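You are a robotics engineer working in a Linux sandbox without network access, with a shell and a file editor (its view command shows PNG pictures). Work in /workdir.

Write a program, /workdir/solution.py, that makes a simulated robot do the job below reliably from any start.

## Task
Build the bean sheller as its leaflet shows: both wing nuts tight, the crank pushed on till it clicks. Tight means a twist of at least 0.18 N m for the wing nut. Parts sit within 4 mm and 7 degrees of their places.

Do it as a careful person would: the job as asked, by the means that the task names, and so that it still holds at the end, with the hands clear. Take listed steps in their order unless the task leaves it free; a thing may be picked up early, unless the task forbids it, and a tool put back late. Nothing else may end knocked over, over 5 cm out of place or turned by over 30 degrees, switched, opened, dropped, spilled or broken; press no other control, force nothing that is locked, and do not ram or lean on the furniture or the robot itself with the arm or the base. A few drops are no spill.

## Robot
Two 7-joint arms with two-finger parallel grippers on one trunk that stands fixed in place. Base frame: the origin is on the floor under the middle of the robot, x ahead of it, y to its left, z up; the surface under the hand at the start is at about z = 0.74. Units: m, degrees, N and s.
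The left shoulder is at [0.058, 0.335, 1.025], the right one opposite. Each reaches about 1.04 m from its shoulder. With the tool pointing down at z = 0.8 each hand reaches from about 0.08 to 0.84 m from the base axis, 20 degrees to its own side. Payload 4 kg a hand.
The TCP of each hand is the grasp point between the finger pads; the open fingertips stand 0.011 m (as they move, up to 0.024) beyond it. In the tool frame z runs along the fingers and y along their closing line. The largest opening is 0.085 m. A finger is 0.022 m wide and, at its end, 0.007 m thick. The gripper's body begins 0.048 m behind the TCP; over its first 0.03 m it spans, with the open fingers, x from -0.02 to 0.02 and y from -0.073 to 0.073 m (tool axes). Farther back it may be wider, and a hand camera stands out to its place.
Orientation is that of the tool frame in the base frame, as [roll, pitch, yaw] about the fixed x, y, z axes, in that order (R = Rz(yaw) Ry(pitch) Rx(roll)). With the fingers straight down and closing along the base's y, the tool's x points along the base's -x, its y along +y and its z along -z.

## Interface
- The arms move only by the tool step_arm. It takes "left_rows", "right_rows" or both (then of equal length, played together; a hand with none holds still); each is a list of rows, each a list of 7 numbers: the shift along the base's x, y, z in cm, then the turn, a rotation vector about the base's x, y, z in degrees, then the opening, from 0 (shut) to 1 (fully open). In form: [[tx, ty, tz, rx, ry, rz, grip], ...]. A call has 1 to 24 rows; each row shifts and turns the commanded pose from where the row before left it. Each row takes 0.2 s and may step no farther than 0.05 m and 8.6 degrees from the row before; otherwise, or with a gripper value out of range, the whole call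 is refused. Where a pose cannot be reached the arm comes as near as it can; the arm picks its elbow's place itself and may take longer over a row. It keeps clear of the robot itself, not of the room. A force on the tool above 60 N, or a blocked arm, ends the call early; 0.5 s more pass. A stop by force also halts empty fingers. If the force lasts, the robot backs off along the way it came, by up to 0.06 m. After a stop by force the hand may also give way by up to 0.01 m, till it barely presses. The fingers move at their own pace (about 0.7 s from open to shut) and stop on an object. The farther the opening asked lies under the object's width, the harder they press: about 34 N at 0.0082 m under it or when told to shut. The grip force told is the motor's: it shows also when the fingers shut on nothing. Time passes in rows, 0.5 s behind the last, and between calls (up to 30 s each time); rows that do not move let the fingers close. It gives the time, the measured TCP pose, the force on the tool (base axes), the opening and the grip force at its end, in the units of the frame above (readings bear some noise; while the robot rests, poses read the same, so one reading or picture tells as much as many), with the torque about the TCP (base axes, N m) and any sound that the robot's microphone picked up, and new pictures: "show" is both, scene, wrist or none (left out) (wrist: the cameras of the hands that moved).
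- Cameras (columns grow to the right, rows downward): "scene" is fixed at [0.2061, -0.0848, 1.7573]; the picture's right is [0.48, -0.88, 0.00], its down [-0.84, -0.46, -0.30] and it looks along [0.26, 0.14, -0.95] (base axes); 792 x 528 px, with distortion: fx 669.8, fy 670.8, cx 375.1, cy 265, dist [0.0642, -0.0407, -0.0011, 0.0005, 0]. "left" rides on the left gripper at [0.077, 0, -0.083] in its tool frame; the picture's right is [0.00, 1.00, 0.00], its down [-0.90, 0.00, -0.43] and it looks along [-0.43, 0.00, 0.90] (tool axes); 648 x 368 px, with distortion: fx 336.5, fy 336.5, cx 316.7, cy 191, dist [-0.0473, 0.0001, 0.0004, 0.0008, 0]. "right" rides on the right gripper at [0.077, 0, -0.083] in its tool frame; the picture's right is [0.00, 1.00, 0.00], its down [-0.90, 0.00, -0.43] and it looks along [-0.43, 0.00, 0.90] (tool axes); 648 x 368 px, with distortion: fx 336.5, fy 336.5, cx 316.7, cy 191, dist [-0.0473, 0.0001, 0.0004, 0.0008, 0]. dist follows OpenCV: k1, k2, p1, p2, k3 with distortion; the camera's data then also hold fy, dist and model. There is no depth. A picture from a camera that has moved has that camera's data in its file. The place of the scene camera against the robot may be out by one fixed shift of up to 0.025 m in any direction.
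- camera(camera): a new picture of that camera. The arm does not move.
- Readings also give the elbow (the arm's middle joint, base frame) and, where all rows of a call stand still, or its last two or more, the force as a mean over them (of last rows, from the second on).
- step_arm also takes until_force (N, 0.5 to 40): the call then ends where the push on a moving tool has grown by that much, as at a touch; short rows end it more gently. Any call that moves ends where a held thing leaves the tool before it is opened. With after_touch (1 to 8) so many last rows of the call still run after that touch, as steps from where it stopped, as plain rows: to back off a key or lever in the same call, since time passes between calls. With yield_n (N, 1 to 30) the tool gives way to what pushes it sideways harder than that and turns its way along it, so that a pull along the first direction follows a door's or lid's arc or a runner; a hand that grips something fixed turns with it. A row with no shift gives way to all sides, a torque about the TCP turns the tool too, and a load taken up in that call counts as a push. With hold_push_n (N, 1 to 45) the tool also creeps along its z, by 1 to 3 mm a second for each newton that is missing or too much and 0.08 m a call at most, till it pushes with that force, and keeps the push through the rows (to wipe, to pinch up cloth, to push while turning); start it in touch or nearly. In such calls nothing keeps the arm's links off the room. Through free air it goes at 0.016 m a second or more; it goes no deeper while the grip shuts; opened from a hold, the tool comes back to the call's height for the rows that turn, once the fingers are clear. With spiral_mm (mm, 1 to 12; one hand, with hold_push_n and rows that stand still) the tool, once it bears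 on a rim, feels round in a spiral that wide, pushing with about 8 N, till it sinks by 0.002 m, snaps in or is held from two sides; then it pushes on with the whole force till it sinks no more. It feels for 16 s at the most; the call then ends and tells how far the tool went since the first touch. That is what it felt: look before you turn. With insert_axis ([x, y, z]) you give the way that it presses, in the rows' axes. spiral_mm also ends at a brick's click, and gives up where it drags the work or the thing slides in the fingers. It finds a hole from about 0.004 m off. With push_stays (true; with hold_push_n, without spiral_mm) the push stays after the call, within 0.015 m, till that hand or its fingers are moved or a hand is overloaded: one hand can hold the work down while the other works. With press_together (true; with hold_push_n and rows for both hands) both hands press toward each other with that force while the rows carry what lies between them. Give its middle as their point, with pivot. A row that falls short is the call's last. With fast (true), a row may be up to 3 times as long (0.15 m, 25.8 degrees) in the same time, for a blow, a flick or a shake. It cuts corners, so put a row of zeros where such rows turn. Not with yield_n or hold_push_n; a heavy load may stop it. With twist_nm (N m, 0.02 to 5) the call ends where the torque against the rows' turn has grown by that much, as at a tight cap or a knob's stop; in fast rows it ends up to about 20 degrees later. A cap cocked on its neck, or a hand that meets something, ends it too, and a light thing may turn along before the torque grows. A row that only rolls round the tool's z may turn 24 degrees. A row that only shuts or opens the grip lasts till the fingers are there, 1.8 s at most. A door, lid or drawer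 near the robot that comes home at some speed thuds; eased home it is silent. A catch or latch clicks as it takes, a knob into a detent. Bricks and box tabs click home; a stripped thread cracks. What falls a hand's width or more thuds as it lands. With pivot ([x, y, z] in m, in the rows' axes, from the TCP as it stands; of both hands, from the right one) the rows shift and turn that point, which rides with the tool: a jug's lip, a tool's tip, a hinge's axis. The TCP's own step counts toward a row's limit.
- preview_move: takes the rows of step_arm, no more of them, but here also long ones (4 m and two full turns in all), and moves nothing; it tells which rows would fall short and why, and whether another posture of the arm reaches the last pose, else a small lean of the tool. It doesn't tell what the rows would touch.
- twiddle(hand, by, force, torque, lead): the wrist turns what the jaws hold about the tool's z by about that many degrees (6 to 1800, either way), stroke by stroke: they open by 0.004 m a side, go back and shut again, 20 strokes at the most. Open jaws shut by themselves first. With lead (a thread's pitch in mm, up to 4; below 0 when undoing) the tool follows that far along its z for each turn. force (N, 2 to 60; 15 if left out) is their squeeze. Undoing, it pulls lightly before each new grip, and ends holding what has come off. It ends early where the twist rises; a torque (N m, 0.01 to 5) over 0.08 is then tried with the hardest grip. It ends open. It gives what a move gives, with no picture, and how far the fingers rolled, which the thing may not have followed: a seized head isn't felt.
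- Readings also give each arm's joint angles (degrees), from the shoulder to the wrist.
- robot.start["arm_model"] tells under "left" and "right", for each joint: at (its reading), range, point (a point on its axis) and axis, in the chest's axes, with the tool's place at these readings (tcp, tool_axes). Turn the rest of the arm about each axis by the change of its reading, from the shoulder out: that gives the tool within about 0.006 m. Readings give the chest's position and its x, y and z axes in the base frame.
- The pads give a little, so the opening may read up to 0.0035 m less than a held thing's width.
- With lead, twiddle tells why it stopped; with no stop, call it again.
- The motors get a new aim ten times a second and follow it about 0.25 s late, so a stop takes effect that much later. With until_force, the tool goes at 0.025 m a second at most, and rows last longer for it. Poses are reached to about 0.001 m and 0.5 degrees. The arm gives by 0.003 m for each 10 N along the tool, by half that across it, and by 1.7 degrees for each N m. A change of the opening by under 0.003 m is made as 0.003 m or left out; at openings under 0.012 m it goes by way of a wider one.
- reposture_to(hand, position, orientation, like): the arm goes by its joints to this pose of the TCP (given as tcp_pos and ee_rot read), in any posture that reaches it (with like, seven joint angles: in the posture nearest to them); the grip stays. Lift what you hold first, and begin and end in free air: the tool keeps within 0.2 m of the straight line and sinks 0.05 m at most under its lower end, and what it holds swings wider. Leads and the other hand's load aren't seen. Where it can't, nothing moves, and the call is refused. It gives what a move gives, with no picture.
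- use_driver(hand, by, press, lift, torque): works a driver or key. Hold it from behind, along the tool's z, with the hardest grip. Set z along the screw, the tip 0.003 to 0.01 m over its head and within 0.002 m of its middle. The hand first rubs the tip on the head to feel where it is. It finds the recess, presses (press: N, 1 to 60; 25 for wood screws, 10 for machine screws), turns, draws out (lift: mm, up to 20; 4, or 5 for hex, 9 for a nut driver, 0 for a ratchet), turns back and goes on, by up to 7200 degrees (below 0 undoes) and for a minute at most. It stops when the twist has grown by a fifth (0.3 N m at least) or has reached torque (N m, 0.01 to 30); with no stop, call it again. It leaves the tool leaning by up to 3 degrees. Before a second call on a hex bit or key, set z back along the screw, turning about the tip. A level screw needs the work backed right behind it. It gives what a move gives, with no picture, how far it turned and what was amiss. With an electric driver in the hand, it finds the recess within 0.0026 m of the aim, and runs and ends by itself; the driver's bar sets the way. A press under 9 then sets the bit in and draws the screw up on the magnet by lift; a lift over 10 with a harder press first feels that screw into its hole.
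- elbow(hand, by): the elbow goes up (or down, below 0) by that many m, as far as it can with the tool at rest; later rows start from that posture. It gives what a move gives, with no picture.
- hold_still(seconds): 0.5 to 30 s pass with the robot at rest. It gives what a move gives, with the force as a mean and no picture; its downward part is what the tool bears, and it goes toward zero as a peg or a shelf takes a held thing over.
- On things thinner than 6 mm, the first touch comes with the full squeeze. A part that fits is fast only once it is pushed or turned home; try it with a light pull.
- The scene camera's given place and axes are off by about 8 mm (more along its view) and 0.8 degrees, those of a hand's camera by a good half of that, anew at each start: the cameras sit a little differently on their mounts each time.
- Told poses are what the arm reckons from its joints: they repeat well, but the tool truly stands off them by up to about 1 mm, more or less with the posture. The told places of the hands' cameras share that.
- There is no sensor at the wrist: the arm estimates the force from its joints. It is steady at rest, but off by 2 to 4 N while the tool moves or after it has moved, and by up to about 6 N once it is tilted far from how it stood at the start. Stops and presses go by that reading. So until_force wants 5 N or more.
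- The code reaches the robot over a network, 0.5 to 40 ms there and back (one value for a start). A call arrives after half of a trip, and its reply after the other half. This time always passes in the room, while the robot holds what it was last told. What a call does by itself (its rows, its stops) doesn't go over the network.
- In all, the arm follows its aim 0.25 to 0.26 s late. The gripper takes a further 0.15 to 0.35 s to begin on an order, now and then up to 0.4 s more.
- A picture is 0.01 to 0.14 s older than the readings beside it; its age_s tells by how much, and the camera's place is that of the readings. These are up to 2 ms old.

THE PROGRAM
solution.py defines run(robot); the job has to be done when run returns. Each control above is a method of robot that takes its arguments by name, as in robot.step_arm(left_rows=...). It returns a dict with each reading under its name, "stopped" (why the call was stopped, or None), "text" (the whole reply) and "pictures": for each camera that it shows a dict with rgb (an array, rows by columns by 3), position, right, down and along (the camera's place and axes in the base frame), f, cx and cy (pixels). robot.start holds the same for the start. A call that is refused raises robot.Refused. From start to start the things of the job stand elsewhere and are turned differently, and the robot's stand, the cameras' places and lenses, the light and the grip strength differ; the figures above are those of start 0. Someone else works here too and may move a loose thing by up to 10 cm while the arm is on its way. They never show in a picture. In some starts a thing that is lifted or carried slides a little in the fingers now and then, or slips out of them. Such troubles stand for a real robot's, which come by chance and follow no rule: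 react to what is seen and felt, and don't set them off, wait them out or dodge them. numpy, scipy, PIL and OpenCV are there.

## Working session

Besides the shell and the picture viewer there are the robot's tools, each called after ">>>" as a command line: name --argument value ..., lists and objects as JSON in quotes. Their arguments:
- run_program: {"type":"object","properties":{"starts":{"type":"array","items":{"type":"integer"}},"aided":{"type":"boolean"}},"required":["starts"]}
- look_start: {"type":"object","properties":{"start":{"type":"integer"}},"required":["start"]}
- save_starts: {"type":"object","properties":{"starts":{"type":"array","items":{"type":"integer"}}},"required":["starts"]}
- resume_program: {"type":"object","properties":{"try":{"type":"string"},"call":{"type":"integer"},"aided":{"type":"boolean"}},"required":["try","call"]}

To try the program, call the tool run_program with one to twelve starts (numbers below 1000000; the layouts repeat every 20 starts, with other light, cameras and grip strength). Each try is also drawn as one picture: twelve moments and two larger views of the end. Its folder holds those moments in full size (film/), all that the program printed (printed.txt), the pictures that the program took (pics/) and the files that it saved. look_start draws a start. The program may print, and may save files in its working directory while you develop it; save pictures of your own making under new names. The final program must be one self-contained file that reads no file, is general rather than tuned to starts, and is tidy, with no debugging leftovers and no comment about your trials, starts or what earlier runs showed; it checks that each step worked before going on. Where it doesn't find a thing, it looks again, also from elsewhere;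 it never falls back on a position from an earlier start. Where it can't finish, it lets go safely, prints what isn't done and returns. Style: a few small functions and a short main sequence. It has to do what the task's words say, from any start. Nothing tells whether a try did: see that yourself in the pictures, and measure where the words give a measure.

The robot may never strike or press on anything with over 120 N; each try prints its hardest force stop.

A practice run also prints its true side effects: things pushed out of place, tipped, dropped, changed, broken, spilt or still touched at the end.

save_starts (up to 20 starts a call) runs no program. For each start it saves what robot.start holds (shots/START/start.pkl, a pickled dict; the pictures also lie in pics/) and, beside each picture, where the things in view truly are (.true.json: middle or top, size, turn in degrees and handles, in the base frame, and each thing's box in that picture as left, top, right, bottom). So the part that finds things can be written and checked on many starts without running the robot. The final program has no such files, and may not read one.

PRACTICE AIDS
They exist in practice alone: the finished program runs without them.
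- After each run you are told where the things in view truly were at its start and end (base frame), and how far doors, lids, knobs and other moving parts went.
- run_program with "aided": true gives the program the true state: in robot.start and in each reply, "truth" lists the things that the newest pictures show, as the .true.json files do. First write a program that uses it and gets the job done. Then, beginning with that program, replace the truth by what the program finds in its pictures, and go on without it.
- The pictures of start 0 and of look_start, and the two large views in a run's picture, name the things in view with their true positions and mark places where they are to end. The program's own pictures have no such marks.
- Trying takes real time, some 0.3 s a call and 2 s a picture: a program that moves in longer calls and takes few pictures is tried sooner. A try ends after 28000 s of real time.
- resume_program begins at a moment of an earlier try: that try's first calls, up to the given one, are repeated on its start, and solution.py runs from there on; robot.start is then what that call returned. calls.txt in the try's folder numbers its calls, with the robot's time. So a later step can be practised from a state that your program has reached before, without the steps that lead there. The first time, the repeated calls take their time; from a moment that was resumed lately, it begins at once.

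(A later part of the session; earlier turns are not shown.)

```bash
cd /workdir; sed -n 1,520p solution.py
```

```text
"""Builds the bean sheller. Lengths are in mm, angles in degrees, poses are 4 x 4 matrices in the bench's frame."""
import itertools
import re
from collections import Counter, namedtuple
from contextlib import suppress
from functools import cache, cached_property

import cv2
import numpy as np
from scipy.spatial.transform import Rotation

X, Y, Z = np.eye(3)


# ---------------------------------------------------------------- poses and solids

def unit(v):
    return v / np.maximum(np.linalg.norm(v, axis=-1, keepdims=True), 1e-12)


def turn(axis, degrees):
    return cv2.Rodrigues(unit(np.asarray(axis, float)) * np.radians(degrees))[0]


def rotvec(R):
    return Rotation.from_matrix(R).as_rotvec()


def pose(p=(0, 0, 0), R=np.eye(3)):
    T = np.eye(4)
    T[:3, :3], T[:3, 3] = R, p
    return T


def inv(T):
    return pose(-T[:3, :3].T @ T[:3, 3], T[:3, :3].T)


def apply(T, points):
    return np.asarray(points, float) @ T[:3, :3].T + T[:3, 3]


def shifted(T, by):
    return pose(T[:3, 3] + by, T[:3, :3])


def backed(T, by):
    """The tool pose T drawn back along its fingers."""
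    return shifted(T, -by * T[:3, 2])


def twisted(T, twist):
    """T shifted by twist[:3] and turned about its own origin by the rotation vector twist[3:]."""
    return pose(T[:3, 3] + twist[:3], cv2.Rodrigues(np.asarray(twist[3:], float))[0] @ T[:3, :3])


def offset(A, B):
    """The twist that takes pose A to pose B."""
    return np.r_[B[:3, 3] - A[:3, 3], rotvec(B[:3, :3] @ A[:3, :3].T)]


def apart(A, B):
    twist = offset(A, B)
    return np.linalg.norm(twist[:3]), np.degrees(np.linalg.norm(twist[3:]))


class Prism:
    """A convex outline drawn out along one of the axes 0, 1, 2; the outline uses the two other axes in their order."""

    def __init__(self, outline, axis, low, high):
        outline = np.array(outline, float)
        self.n = n = len(outline)
        self.corners = np.concatenate([np.insert(outline, axis, level, axis=1) for level in (low, high)])
        along = np.eye(3)[axis]
        sides = unit(np.cross(np.roll(self.corners[:n], -1, 0) - self.corners[:n], along))
        sides *= np.sign(np.sum(sides * (self.corners[:n] - self.corners.mean(0)), 1))[:, None]
        self.normals = np.r_[sides, [-along, along]]
        self.levels = (self.corners @ self.normals.T).max(0)

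    def edges(self):
        """Each edge's ends, the normals of its two faces, and whether it only stands for a smooth surface."""
        n, c, m = self.n, self.corners, self.normals
        for i in range(n):
            j = (i + 1) % n
            yield c[i], c[j], m[i], m[n], False
            yield c[n + i], c[n + j], m[i], m[n + 1], False
            yield c[i], c[n + i], m[i - 1 if i else n - 1], m[i], m[i - 1 if i else n - 1] @ m[i] > 0.9


def box(x0, x1, y0, y1, z0, z1):
    (x0, x1), (y0, y1), (z0, z1) = sorted((x0, x1)), sorted((y0, y1)), sorted((z0, z1))
    return Prism([(x0, y0), (x1, y0), (x1, y1), (x0, y1)], 2, z0, z1)


def circle(radius, centre=(0, 0), n=20):
    angles = np.arange(n) * 2 * np.pi / n
    return np.c_[np.cos(angles), np.sin(angles)] * radius * 1.006 + centre


def rod(radius, axis, low, high, centre=(0, 0)):
    return Prism(circle(radius, centre), axis, min(low, high), max(low, high))


def fence(x, y, wall, z0, z1, at=(0, 0)):
    """Four walls round an opening of half sizes x and y."""
    u, v = at
    return [piece for s in (-1, 1) for piece in (box(u + s * x, u + s * (x + wall), v - y - wall, v + y + wall, z0, z1),
                                                  box(u - x, u + x, v + s * y, v + s * (y + wall), z0, z1))]


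def hole(radius, axis, level, facing, centre=(0, 0)):
    """The rim of a bore in a face, as edges that are only drawn."""
    rim = np.insert(circle(radius, centre), axis, level, axis=1)
    return [(a, b, np.eye(3)[axis] * facing, np.eye(3)[axis] * facing, False) for a, b in zip(rim, np.roll(rim, -1, 0))]


class Shape:
    """A union of prisms, with points sampled along its true edges."""

    def __init__(self, pieces, marks=(), spacing=1.5):
        self.pieces, self.marks, self.spacing = pieces, marks, spacing
        self.normals = np.concatenate([p.normals for p in pieces]).astype(np.float32)
        self.levels = np.concatenate([p.levels for p in pieces]).astype(np.float32)
        self.first = np.cumsum([0] + [len(p.levels) for p in pieces[:-1]])
        self.corners = np.concatenate([p.corners for p in pieces])
        self.starts = np.cumsum([len(p.corners) for p in pieces[:-1]], dtype=int)
        self.low, self.high = self.corners.min(0), self.corners.max(0)
        self.centre, self.half = (self.low + self.high) / 2, (self.high - self.low) / 2
        self.radius = np.linalg.norm(self.corners - self.centre, axis=1).max()

    def distance(self, points):
        """A lower bound of each point's distance from the surface; below 0 inside."""
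        heights = self.normals @ points.T.astype(np.float32) - self.levels[:, None]
        return np.min([h.max(0) for h in np.split(heights, self.first[1:])], axis=0)

    def hides(self, points, eye):
        """Which points this shape hides from the eye."""
        points = points.astype(np.float32)
        slack = (self.levels - np.float32(0.12))[:, None] - self.normals @ points.T
        rate = self.normals @ (eye.astype(np.float32) - points).T
        t = slack / np.where(np.abs(rate) < 1e-6, np.float32(1e-6), rate)
        enter, leave = np.where(rate <= -1e-6, t, 0), np.where(rate <= -1e-6, 1, t)
        pieces = zip(np.split(enter, self.first[1:]), np.split(leave, self.first[1:]))
        return np.any([a.max(0) < b.min(0) for a, b in pieces], axis=0)

    def _sampled(self, edges):
        rows = []
        for a, b, m1, m2, smooth in edges:
            count = max(1, round(np.linalg.norm(b - a) / self.spacing))
            rows += [np.r_[a + (b - a) * (i + 0.5) / count, unit(b - a), m1, m2, smooth] for i in range(count)]
        return np.array(rows).reshape(-1, 13)

    @cached_property
    def lines(self):
        """Rows of point, tangent, both face normals and a smoothness flag; seams and buried edges are left out."""
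        rows = self._sampled(edge for piece in self.pieces for edge in piece.edges())
        u = rows[:, 6:9]
        v = np.cross(rows[:, 3:6], u)
        angles = np.radians(np.arange(22.5, 360, 45))
        inside = sum(self.distance(rows[:, :3] + 0.2 * (u * np.cos(a) + v * np.sin(a))) < 0 for a in angles)
        keep = np.where(rows[:, 12] > 0, inside <= 5, (inside != 4) & (inside < 8))
        return np.r_[rows[keep], self._sampled(self.marks)]

    @cached_property
    def probes(self):
        """Points along all edges, close enough together to notice a collision."""
        ends = [(a, b) for piece in self.pieces for a, b, *_ in piece.edges()]
        return np.concatenate([np.linspace(a, b, 1 + int(np.linalg.norm(b - a) / (2.5 * self.spacing)), endpoint=False)
                               for a, b in ends] + [self.corners])

    def nearest(self, points, limit):
        """The least distance of the points from the shape, up to the limit."""
        points = points[np.all((points > self.low - limit) & (points < self.high + limit), axis=1)]
        return min(limit, self.distance(points).min()) if len(points) else limit


def bounds(solids):
    """The middles and the half sizes of upright boxes round a list of (shape, pose)."""
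    poses, centres, halves = map(np.array, zip(*[(T, shape.centre, shape.half) for shape, T in solids]))
    return np.einsum("nij,nj->ni", poses[:, :3, :3], centres) + poses[:, :3, 3], np.einsum("nij,nj->ni", np.abs(poses[:, :3, :3]), halves)


def clearance(movers, solids, limit):
    """The least gap between two lists of (shape, pose), up to the limit."""
    (p, a), (q, b) = bounds(movers), bounds(solids)
    for i, j in np.argwhere(np.all(np.abs(p[:, None] - q) < a[:, None] + b + limit, axis=2)):
        (mover, Ta), (solid, Tb) = movers[i], solids[j]
        if limit > 0:
            T = inv(Tb) @ Ta
            limit = solid.nearest(apply(T, mover.probes), limit)
        if limit > 0:
            limit = mover.nearest(apply(inv(T), solid.probes), limit)
    return limit


# ---------------------------------------------------------------- the bench, the hand and the parts
# The bench's frame has its origin on top of the sheller's base, midway between the side frames.

BOTH = (-1, 1)
FIRST_GUESS = (530, 0, 766)
TABLE, MAT = -26, -14
MAT_X, MAT_Y = (-214, 123), (-403, 432.5)
STUDS = [(20, 62), (-20, -62)]
STUD_TOP, THREAD_TOP, PLATE_TOP = 139.5, 132.5, 126


def rounded(u0, u1, v0, v1, radius):
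    corners = [(u1 - radius, v1 - radius), (u0 + radius, v1 - radius), (u0 + radius, v0 + radius), (u1 - radius, v0 + radius)]
    return [(u + radius * np.cos(a), v + radius * np.sin(a))
            for k, (u, v) in enumerate(corners) for a in np.radians(90 * k + np.arange(11.25, 90, 22.5))]


BASE = Shape([Prism(rounded(-74.3, 101, MAT, 0, 2), 1, -82.7, 122.9), Prism(rounded(-83.9, 124.1, MAT, 0, 2), 0, -73.1, 99.8),
              *(rod(2.7, 2, 0, STUD_TOP, at) for at in STUDS), *(rod(2.5, 2, 0, 12.7, (-x, y)) for x, y in STUDS),
              *fence(22.7, 11, 3.8, 0, 11.7, (0, 103.8)), *fence(28, 46, 3.8, 0, 5.6, (66, 0)),
              *fence(7.7, 7.7, 3.9, 0, 17.7, (-51.9, 0))], spacing=2.5)
BOARD = Shape([box(-254, 530, -700, 700, TABLE - 40, TABLE), box(*MAT_X, *MAT_Y, TABLE, MAT)], spacing=4)
STANDS = Shape([*(box(x + s * 4.7, x + s * 10.3, y - 4, y + 4, MAT, 8) for x in (-25, -95) for y in (233, 357) for s in BOTH),
                *(box(-200, -140, y - 4, y + 4, MAT, -6) for y in (255, 335)),
                *(box(x - 3, x + 3, y - 3, y + 3, MAT, -2) for x in (50, 90) for y in (190, 250)),
                *fence(22.7, 10.7, 4, MAT, -5, (70, 317)), *fence(7.6, 7.6, 4, MAT, 3, (70, 395))])
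ROOM = Shape([box(-900, 600, -900, -700, -700, 1200), box(-900, 130, -700, -630, 390, 430),
              box(530, 700, -900, 900, -700, 1200), box(460, 530, -500, 900, 390, 430)], spacing=40)
SHEET = Shape([Prism([(0, 0), (1, 0), (140.5, 262), (139.5, 262)], 1, -210, 210), box(1, 185, -210, 210, 0, 1)], spacing=6)
EASEL = Shape([Prism([(0, 0), (9, 0), (148, 263), (139, 263)], 1, -210, 210), box(0, 185, -210, 210, -8, 1)], spacing=4)
PRINT = Shape(SHEET.pieces[:1])
HALO = Shape([box(-120, 120, -120, 120, -150, 0)], spacing=40)
SHELLER = Shape([box(-32, 32, -100, 116, 0, 146), box(-85, 101, -85, 125, MAT, 70)])
UNSEEN = Shape([box(-250, 260, -480, 480, TABLE, STUD_TOP)], spacing=100)

DOWN = np.diag([-1.0, 1, -1])
WIDEST = 85
CAMERA = pose((77, 0, -83), turn(Y, -25.52) @ np.array([Y, -X, Z]).T)
HAND = Shape([Prism([(-25, -48), (25, -48), (43, -80), (43, -102), (-43, -102), (-43, -80)], 0, -20, 20), rod(39, 2, -215, -98),
              Prism([(87, -81), (98, -105), (75, -116), (63, -92)], 1, -13, 13), box(35, 70, -7, 7, -126, -102),
              box(-56, -31, -17, 17, -121, -82), box(35, 79, -47, 47, -170, -134)], spacing=2.5)


def tip_reach(opening):
    """How far the fingertips stand beyond the TCP."""
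    return np.sqrt(57.15 ** 2 - (37.6 - (WIDEST - opening) / 2) ** 2) - 32.3


@cache
def pads(opening):
    tip = tip_reach(opening)
    outline = [(-10.85, tip - 37.2), (10.85, tip - 37.2), (10.85, tip - 3), (7.85, tip), (-7.85, tip), (-10.85, tip - 3)]
    return Shape([Prism(outline, 1, *sorted((s * opening / 2, s * (opening / 2 + 6.7)))) for s in BOTH], spacing=1)


OPEN_PADS = [Shape([pad], [(*(np.array([10.85, s * 43.95, z]) for z in (-26, 8)), X, X, False)], 1) for pad, s in zip(pads(WIDEST).pieces, BOTH)]


@cache
def fingers(opening):
    tip, y = tip_reach(opening), opening / 2
    links = [(y + 1, tip - 38), (y + 14, tip - 38), (y + 33, tip - 45), (63 + y / 4, -68), (63 + y / 4, -92), (7, -82)]
    return Shape([*pads(opening).pieces, *(box(-7.5, 7.5, s * (y + 7), s * (y + 13.5), tip - 40, tip - 6) for s in BOTH),
                  *(Prism([(s * u, v) for u, v in links], 0, -18, 18) for s in BOTH)], spacing=1.2)


def bearing(height, groove_below, groove_above, *more):
    return Shape([box(-4.5, 4.5, -12, 12, groove_below, height - groove_above), *more,
                  *(box(s * 4.5, s * 10.1, -12, 12, 0, height) for s in BOTH),
                  *(box(s * 10.1, s * 13.9, t * 8.8, t * 12, 0, height) for s in BOTH for t in BOTH)], spacing=1.2)


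def roller(shaft_end):
    return Shape([rod(15, 1, -32, 32), rod(4, 1, shaft_end, 102), rod(16.2, 1, 92, 100),
                  *(rod(6.8, 1, s * 45.5, s * 49) for s in BOTH)], spacing=2)


def bores(radius, height, centres):
    return [edge for at in centres for edge in hole(radius, 2, 0, -1, at) + hole(radius, 2, height, 1, at)]


def half_turns(*axes):
    turns = [pose()]
    for axis, centre in axes:
        turns += [pose(centre) @ pose(R=turn(axis, 180)) @ pose(-np.array(centre)) @ T for T in turns]
    return turns


class Kind:
    """A sort of part.

    tint, tinted: its colour and the pieces that have it.   rests: which way may be up when it lies loose.
    grips: (point, closing axis, width, cost).   flips, round_about: the turns that leave it as it is.
    perch: how high above the mat its stand holds it.   fall: how far above its seat it may be let go.
    squashed: its shape between the fingers, if it is soft.
    """

    def __init__(self, name, shape, tint, rests, grips, flips=(pose(),), round_about=None, tinted=slice(None), perch=0, fall=0,
                 squashed=None):
        self.held = squashed or shape
        self.name, self.shape, self.tint, self.rests, self.grips = name, shape, tint, unit(np.array(rests, float)), grips
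        self.flips, self.round_about, self.patch, self.perch, self.fall = flips, round_about, Shape(shape.pieces[tinted]), perch, fall
        rolls = [pose()] if round_about is None else [pose(R=turn(round_about, a)) for a in range(0, 360, 30)]
        self.alike = [flip @ roll for flip in flips for roll in rolls]

    def period(self, up):
        """The least turn about this direction that leaves the part as it is."""
        return 360 / sum(T[:3, :3] @ up @ up > 0.99 for T in self.alike)


HALF_TURN = half_turns((Z, (0, 0, 0)))
FRAME = Kind("side frame",
             Shape([*(box(s * 11, s * 30, -8, 8, *z) for z in ((117, 118), (0, 117)) for s in BOTH), box(-11, 11, -8, 8, 0, 40)],
                   bores(3.6, 118, [(-20, 0), (20, 0)]), 2), "steel", [Z],
             [((0, 0, 100), X, 60, 0), ((0, 0, 60), X, 60, 2), ((0, 4, 75), X, 60, 3), ((20, 0, 90), Y, 16, 6), ((15, 0, 25), Y, 16, 6)],
             HALF_TURN, tinted=slice(2))
BRASS = Kind("brass bearing", bearing(16, 0, 4), "yellow", [Z, -Z, X, Y],
             [((0, 0, 10), Y, 24, 0), ((0, 0, 8), X, 28, 6), ((0, 0, 8), Z, 16, 6), ((0, 0, 16), Y, 24, 9), ((0, 0, 16), X, 28, 10),
              ((0, 0, 2), Y, 24, 6)], HALF_TURN, fall=36)
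WHITE = Kind("white bearing", bearing(31, 4, 4), "white", [Z, X, Y],
             [((0, 0, 27), Y, 24, 0), ((0, 0, 18), Y, 24, 1), ((0, 0, 15.5), X, 28, 6), ((0, 0, 15.5), Z, 31, 6)],
             half_turns((Z, (0, 0, 0)), (X, (0, 0, 15.5))), fall=24)
BLACK = Kind("black bearing", bearing(13, 4, 0, rod(2.7, 2, 13, 24)), "black", [Z, X, Y, X - Z, 1.2 * Y - Z],
             [((0, 0, 11), Y, 24, 0), ((0, 0, 7), X, 28, 6), *(((0, 0, 24), turn(Z, a) @ X, 5.4, 9) for a in range(0, 180, 45))],
             HALF_TURN, fall=15)
BUFFER = Kind("red buffer", Shape([rod(8.2, 2, 0, 16)], bores(3.5, 16, [(0, 0)]), 1.2), "red", [Z, X],
              [((0, 0, 16), X, 16, 0), ((0, 0, 8), X, 16, 1)], half_turns((X, (0, 0, 8))), Z, fall=6,
              squashed=Shape([Prism(circle(1) * (6.9, 7.9), 2, 0, 16)], bores(3.4, 16, [(0, 0)]), 1.2))
ROLLER_GRIPS = [((0, y, 0), X, width, cost) for y, width, cost in ((6, 30, 0), (20, 30, 3), (-15, 30, 4), (63, 8, 5), (-63, 8, 7))]
BLACK_ROLLER, WHITE_ROLLER = (Kind(f"{tint} roller", roller(end), tint, [Z], ROLLER_GRIPS, round_about=Y, tinted=slice(1), perch=4)
                              for tint, end in (("black", -78), ("white", -100)))
PAN = Kind("pod pan", Shape([box(-23.6, 23.6, -41.6, 41.6, 0, 1), *(box(s * 25.8, s * 27, -41, 41, 2, 26) for s in BOTH),
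                             *(box(-23, 23, s * 43.8, s * 45, 2, 26) for s in BOTH)], spacing=2), "steel", [Z],
           [((0, 0, 14), X, 54, 0), ((25.5, 0, 14), X, 3, 1), ((0, 43.5, 14), Y, 3, 3)], HALF_TURN)
CHUTE = Kind("feed chute", Shape([box(-25, 33.5, -28, 28, 53, 55.5), box(-25, -22.5, -25.5, 25.5, 55.5, 62),
                                  *(box(-25, 33.5, s * 25.5, s * 28, 55.5, 69) for s in BOTH), box(-7, 7, -7, 7, 0, 53)], spacing=2),
             "yellow", [Z, -Z, *(axis * s + 0.4 * Z for axis in (X, Y) for s in BOTH)],
             [((0, 0, 62), Y, 56, 0), ((-10, 0, 62), Y, 56, 1), *(((4.25, s * 24, 57), X, 58.5, 3) for s in BOTH),
              ((0, 0, 20), X, 14, 4), ((0, 0, 20), Y, 14, 4)], tinted=slice(4))
PLATE = Kind("top plate", Shape([box(-28, 28, -74, 74, 0, 8)], bores(3.75, 8, STUDS), 2), "green", [Z], [((0, 0, 6), X, 56, 0)], HALF_TURN,
             perch=9)
WING = [(6, 1), (16.8, 7.2), (17.6, 19.2), (11, 19.2), (6, 9.2)]
NUT = Kind("wing nut", Shape([rod(7.4, 2, 0, 9.6), *(Prism(np.multiply(WING, (s, 1)), 1, -1.6, 1.6) for s in BOTH)], bores(3.4, 9.6, [(0, 0)]), 1),
           "steel", [Y, Y - 0.3 * X, Y + 0.3 * X, Y - 0.6 * Z, Z],
           [((0, 0, 15), X, 35.3, 0), ((0, 0, 9.4), Z, 19, 8)], HALF_TURN, fall=3)
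GUARD = Kind("gear guard", Shape([box(-21.7, 21.7, -9.8, 9.8, 0, 12), box(-21.7, 21.7, 6.7, 9.8, 12, 110.8),
                                  box(-21.7, 21.7, -15.8, 6.7, 108.7, 110.8),
                                  *(box(s * 19.6, s * 21.7, -15.8, 6.7, 40.3, 108.7) for s in BOTH)], spacing=2),
             "red", [Z, X, -X, Y, -Y], [((0, -2, 98), X, 44, 0), *(((s * 14, -3, 103), Y, 26, 6) for s in BOTH)])
CRANK = Kind("crank", Shape([rod(9.7, 1, -21.8, 0), box(-54.5, 0, -21.6, -15.8, -6.3, 6.3), rod(9.9, 1, -58.5, -21.6, (-50, 0))],
                            hole(4.5, 1, 0, 1)), "green", [Z, -Z], [], tinted=slice(2))
KIT = [PLATE, GUARD, CHUTE, CRANK, WHITE_ROLLER, BLACK_ROLLER, PAN, FRAME, FRAME, BUFFER, BUFFER, BRASS, BRASS, BLACK, BLACK, WHITE, WHITE, NUT, NUT]
LOOKS = {kind: [kind] for kind in KIT} | {FRAME: [FRAME, Kind("fallen frame", FRAME.shape, "steel", [Y, X], [], HALF_TURN)]}
LEAFLET = Kind("leaflet", SHEET, "steel", [Z], [])


# ---------------------------------------------------------------- pictures and edge fitting

DIRECTIONS = np.array([(np.cos(a), np.sin(a)) for a in np.arange(8) * np.pi / 8], np.float32)


def packed(values):
    """Values between about -1 and 1 as bytes, to save memory."""
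    return np.clip(values * np.float32(100) + np.float32(128.5), 0, 255).astype(np.uint8)


def unpacked(values):
    return (np.float32(values) - 128) / 100


class View:
    """One picture of a hand camera, freed of lens distortion, with the poses of the camera and of the tool."""

    def __init__(self, picture, tool, mount, opening):
        self.tool, self.mount, self.fingers = tool, mount, fingers(round(opening))
        self.K = np.array([[picture["f"], 0, picture["cx"]], [0, picture.get("fy", picture["f"]), picture["cy"]], [0, 0, 1]])
        self.height, self.width = picture["rgb"].shape[:2]
        dist = np.array(picture.get("dist", np.zeros(5)), float)
        maps = cv2.initUndistortRectifyMap(self.K, dist, None, self.K, (self.width, self.height), cv2.CV_32FC1)
        self.rgb = cv2.remap(np.ascontiguousarray(picture["rgb"]), *maps, cv2.INTER_CUBIC, borderMode=cv2.BORDER_REPLICATE)

    @property
    def camera(self):
        return self.tool @ self.mount

    @property
    def blockers(self):
        return [(self.fingers, self.tool)]

    @cached_property
    def contrast(self):
        """Brightness and two colour differences, in steps of 1 / 32 on a scale where shade counts about as much as light."""
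        r, g, b = cv2.split(np.sqrt(cv2.GaussianBlur(self.rgb.astype(np.float32), (0, 0), 0.6) + 8) * 20)
        colour = cv2.GaussianBlur(cv2.merge([(r - g) * 1.6, ((r + g) / 2 - b) * 1.4]), (0, 0), 0.5)
        return np.int16(np.dstack([(r + g + b) / 3, colour]) * 32)

    @cached_property
    def edge_maps(self):
        """For each of the directions, how much more than its surroundings each pixel looks like an edge across it."""
        gx, gy = (cv2.Sobel(self.contrast, cv2.CV_32F, *order, scale=1 / 256) for order in ((1, 0), (0, 1)))
        xx, xy, yy = (np.einsum("ijk,ijk->ij", a, b) for a, b in ((gx, gx), (gx, gy), (gy, gy)))
        total = xx + yy + 1e-6
        strength = total / (total + 3 + 4 * np.median(total))
        maps = (((xx * c * c + 2 * xy * c * s + yy * s * s) / total) ** 4 * strength for c, s in DIRECTIONS)
        return np.array([packed(cv2.GaussianBlur(m, (0, 0), 0.8) - 0.6 * cv2.blur(m, (13, 13))) for m in maps])

    @cached_property
    def soft_edge_maps(self):
        return np.array([cv2.GaussianBlur(layer, (0, 0), 2) for layer in self.edge_maps])

    @cached_property
    def tints(self):
        """How much each pixel has each tint, from -1 to 1, judged against the bare wood round it."""
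        plain = self.outline([(BOARD, pose())]) > self.outline([(BASE, pose()), (EASEL, pose((150, -20, TABLE))), *self.blockers])
        r, g, b = cv2.split(np.log(cv2.GaussianBlur(self.rgb.astype(np.float32), (0, 0), 0.8) + 6))
        colour = cv2.merge([r - g, g - b, (r + g + b) / 3])
        small, plain = colour[2::4, 2::4], plain[2::4, 2::4]
        wood = np.median(small[plain], axis=0) if plain.sum() > 200 else np.float32([0.12, 0.15, 4.8])
        for _ in range(4):
            bare = plain & (np.abs(small - wood)[..., :2].sum(2) < 0.12)
            change = cv2.GaussianBlur(np.dstack([small - wood, np.ones_like(small[..., 0])]) * bare[..., None], (0, 0), 6)
            wood = wood + change[..., :3] / (change[..., 3:] + 0.1)
        red, yellow, light = cv2.split(colour - cv2.resize(wood, (self.width, self.height)))
        grey = np.minimum((-red - yellow - 0.14) / 0.08, (red + 0.38) / 0.08)
        tints = {"red": (red - 0.3) / 0.15, "green": (-red - 0.35) / 0.1, "yellow": (yellow - 0.17) / 0.1, "steel": grey,
                 "white": np.minimum(grey, light / 0.15), "black": np.minimum(grey, (-light - 0.1) / 0.15)}
        return {name: packed(np.clip(value, -1, 1)) for name, value in tints.items()}

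    def outline(self, solids):
        """A mask of the pixels that the solids cover."""
        mask = np.zeros((self.height, self.width), np.uint8)
        for shape, T in solids:
            ahead = apply(inv(self.camera) @ T, shape.corners)[:, 2] > 10
            pixels = np.clip(self.project(apply(T, shape.corners)) * 16, -2 ** 18, 2 ** 18).astype(np.int32)
            for corners, front in zip(np.split(pixels, shape.starts), np.split(ahead, shape.starts)):
                if front.any():
                    cv2.fillConvexPoly(mask, cv2.convexHull(corners[front]), 1, shift=4)
        return mask

    def gather(self, maps, layers, points, shifts):
        """The values of the packed maps' layers at the points: a row for each point and a column for each shift of it."""
        q, moves = apply(inv(self.camera), points).astype(np.float32), (shifts @ self.camera[:3, :3]).astype(np.float32)
        depth = np.maximum(q[:, 2:] + moves[:, 2], 1)
        u, v = ((q[:, k:k + 1] + moves[:, k]) / depth * float(self.K[k, k]) + float(self.K[k, 2]) for k in (0, 1))
        v = np.clip(v, 0, self.height - 1) + np.float32(layers * self.height).reshape(-1, 1)
        return unpacked(cv2.remap(maps.reshape(-1, self.width), u, v, cv2.INTER_LINEAR, borderValue=128)) if len(points) else u

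    def project(self, points):
        q = apply(inv(self.camera), points)
        return q[..., :2] / np.maximum(q[..., 2:], 1) * np.diag(self.K)[:2] + self.K[:2, 2]

    def rays(self, pixels):
        flat = (np.asarray(pixels, float) - self.K[:2, 2]) / np.diag(self.K)[:2]
        return unit(np.insert(flat, 2, 1, axis=-1) @ self.camera[:3, :3].T)

    def on_level(self, pixels, z):
        eye, rays = self.camera[:3, 3], self.rays(pixels)
        return eye + rays * ((z - eye[2]) / np.minimum(rays[..., 2:], -1e-3))

    def covers(self, pixels, margin=4):
        return np.all((pixels > margin) & (pixels < (self.width - 1 - margin, self.height - 1 - margin)), axis=-1)

    def edge_points(self, shape, T, others=(), crude=False):
        """The points and tangents of the shape's edges that this view should show."""
        eye = self.camera[:3, 3]
        local_eye, rows = apply(inv(T), eye), shape.lines
        facing = np.einsum("nkj,nj->nk", rows[:, 6:12].reshape(-1, 2, 3), unit(local_eye - rows[:, :3]))
        rows = rows[np.where(rows[:, 12] > 0, facing[:, 0] * facing[:, 1] < 0, facing.max(1) > 0.05)]
        rows = rows[self.covers(self.project(apply(T, rows[:, :3])))]
        rows = rows[~shape.hides(rows[:, :3], local_eye)]
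        points, tangents = apply(T, rows[:, :3]), rows[:, 3:6] @ T[:3, :3].T
        for other, place in [] if crude else [*others, *self.blockers]:
            sight, centre = unit(points - eye), apply(place, other.centre) - eye
            near = np.flatnonzero(np.linalg.norm(np.cross(sight, centre), axis=1) < other.radius)
            hidden = near[other.hides(apply(inv(place), points[near]), apply(inv(place), eye))]
            points, tangents = np.delete(points, hidden, 0), np.delete(tangents, hidden, 0)
        return points, tangents

    def shows(self, shape, T, others):
        """Whether most of the shape would be in plain sight at T."""
        whole = self.covers(self.project(apply(T, shape.corners))).all()
        return whole and len(self.edge_points(shape, T, others)[0]) > 0.7 * len(self.edge_points(shape, T, crude=True)[0])

    def across(self, points, tangents):
        """Pixels, edge normals in the picture, and the gradients of the pixel offset along these by the points."""
        pixels = self.project(points)
        along = unit(self.project(points + 0.1 * tangents) - pixels)
        normals = np.c_[-along[:, 1], along[:, 0]]
        q = apply(inv(self.camera), points)
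        scaled = normals * np.diag(self.K)[:2] / q[:, 2:]
        return pixels, normals, np.c_[scaled, -np.sum(scaled * q[:, :2], 1) / q[:, 2]] @ self.camera[:3, :3].T

    def shift_scores(self, points, tangents, reach):
        """How well these edges lie on the picture's, for each shift in the picture by up to so many pixels."""
        pixels, normals, _ = self.across(points, tangents)
        padded, total = np.pad(self.edge_maps, ((0, 0), (reach, reach), (reach, reach)), constant_values=128), np.zeros((2 * reach + 1,) * 2)
        for (x, y), direction in zip(np.round(pixels).astype(int), np.abs(normals @ DIRECTIONS.T).argmax(1)):
            total += padded[direction, y:y + 2 * reach + 1, x:x + 2 * reach + 1]
        return total

    def find_edges(self, pixels, normals, reach):
        """How far along each normal the best edge lies (pixels), and its strength from 0 to 1."""
        steps = np.arange(-reach - 1, reach + 1.01, 0.5)
        grid = (pixels[:, None] + normals[:, None] * steps[:, None]).astype(np.float32)
        side = np.c_[normals[:, 1], -normals[:, 0]][:, None].astype(np.float32)
        profile = sum(cv2.remap(self.contrast, grid + side * s, None, cv2.INTER_LINEAR, borderMode=cv2.BORDER_REPLICATE) / (3 * 32)
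                      for s in (-1, 0, 1))
        slope = np.linalg.norm(profile[:, 2:] - profile[:, :-2], axis=2)
        before, here, after = slope[:, :-2], slope[:, 1:-1], slope[:, 2:]
        strength = here ** 2 / (here ** 2 + 6 ** 2) * ((here >= before) & (here >= after))
        i = np.arange(len(pixels)), np.argmax(strength * np.exp(-0.5 * (steps[2:-2] / (0.7 * reach)) ** 2), axis=1)
        bend = np.minimum(before[i] - 2 * here[i] + after[i], -1e-6)
        return steps[2:-2][i[1]] + np.clip(0.25 * (before[i] - after[i]) / bend, -0.25, 0.25), strength[i]


def edge_terms(view, points, tangents, reach):
    """Points, gradients, pixel offsets and robust weights of the edges found near the given ones."""
    if not len(points):
        return points, points, np.zeros(0), np.zeros(0)
    pixels, normals, gradients = view.across(points, tangents)
    offsets, strength = view.find_edges(pixels, normals, reach)
    return points, gradients, offsets, strength / (1 + (offsets / (0.4 * reach)) ** 2) ** 2


def twist_rows(points, gradients, origin):
```

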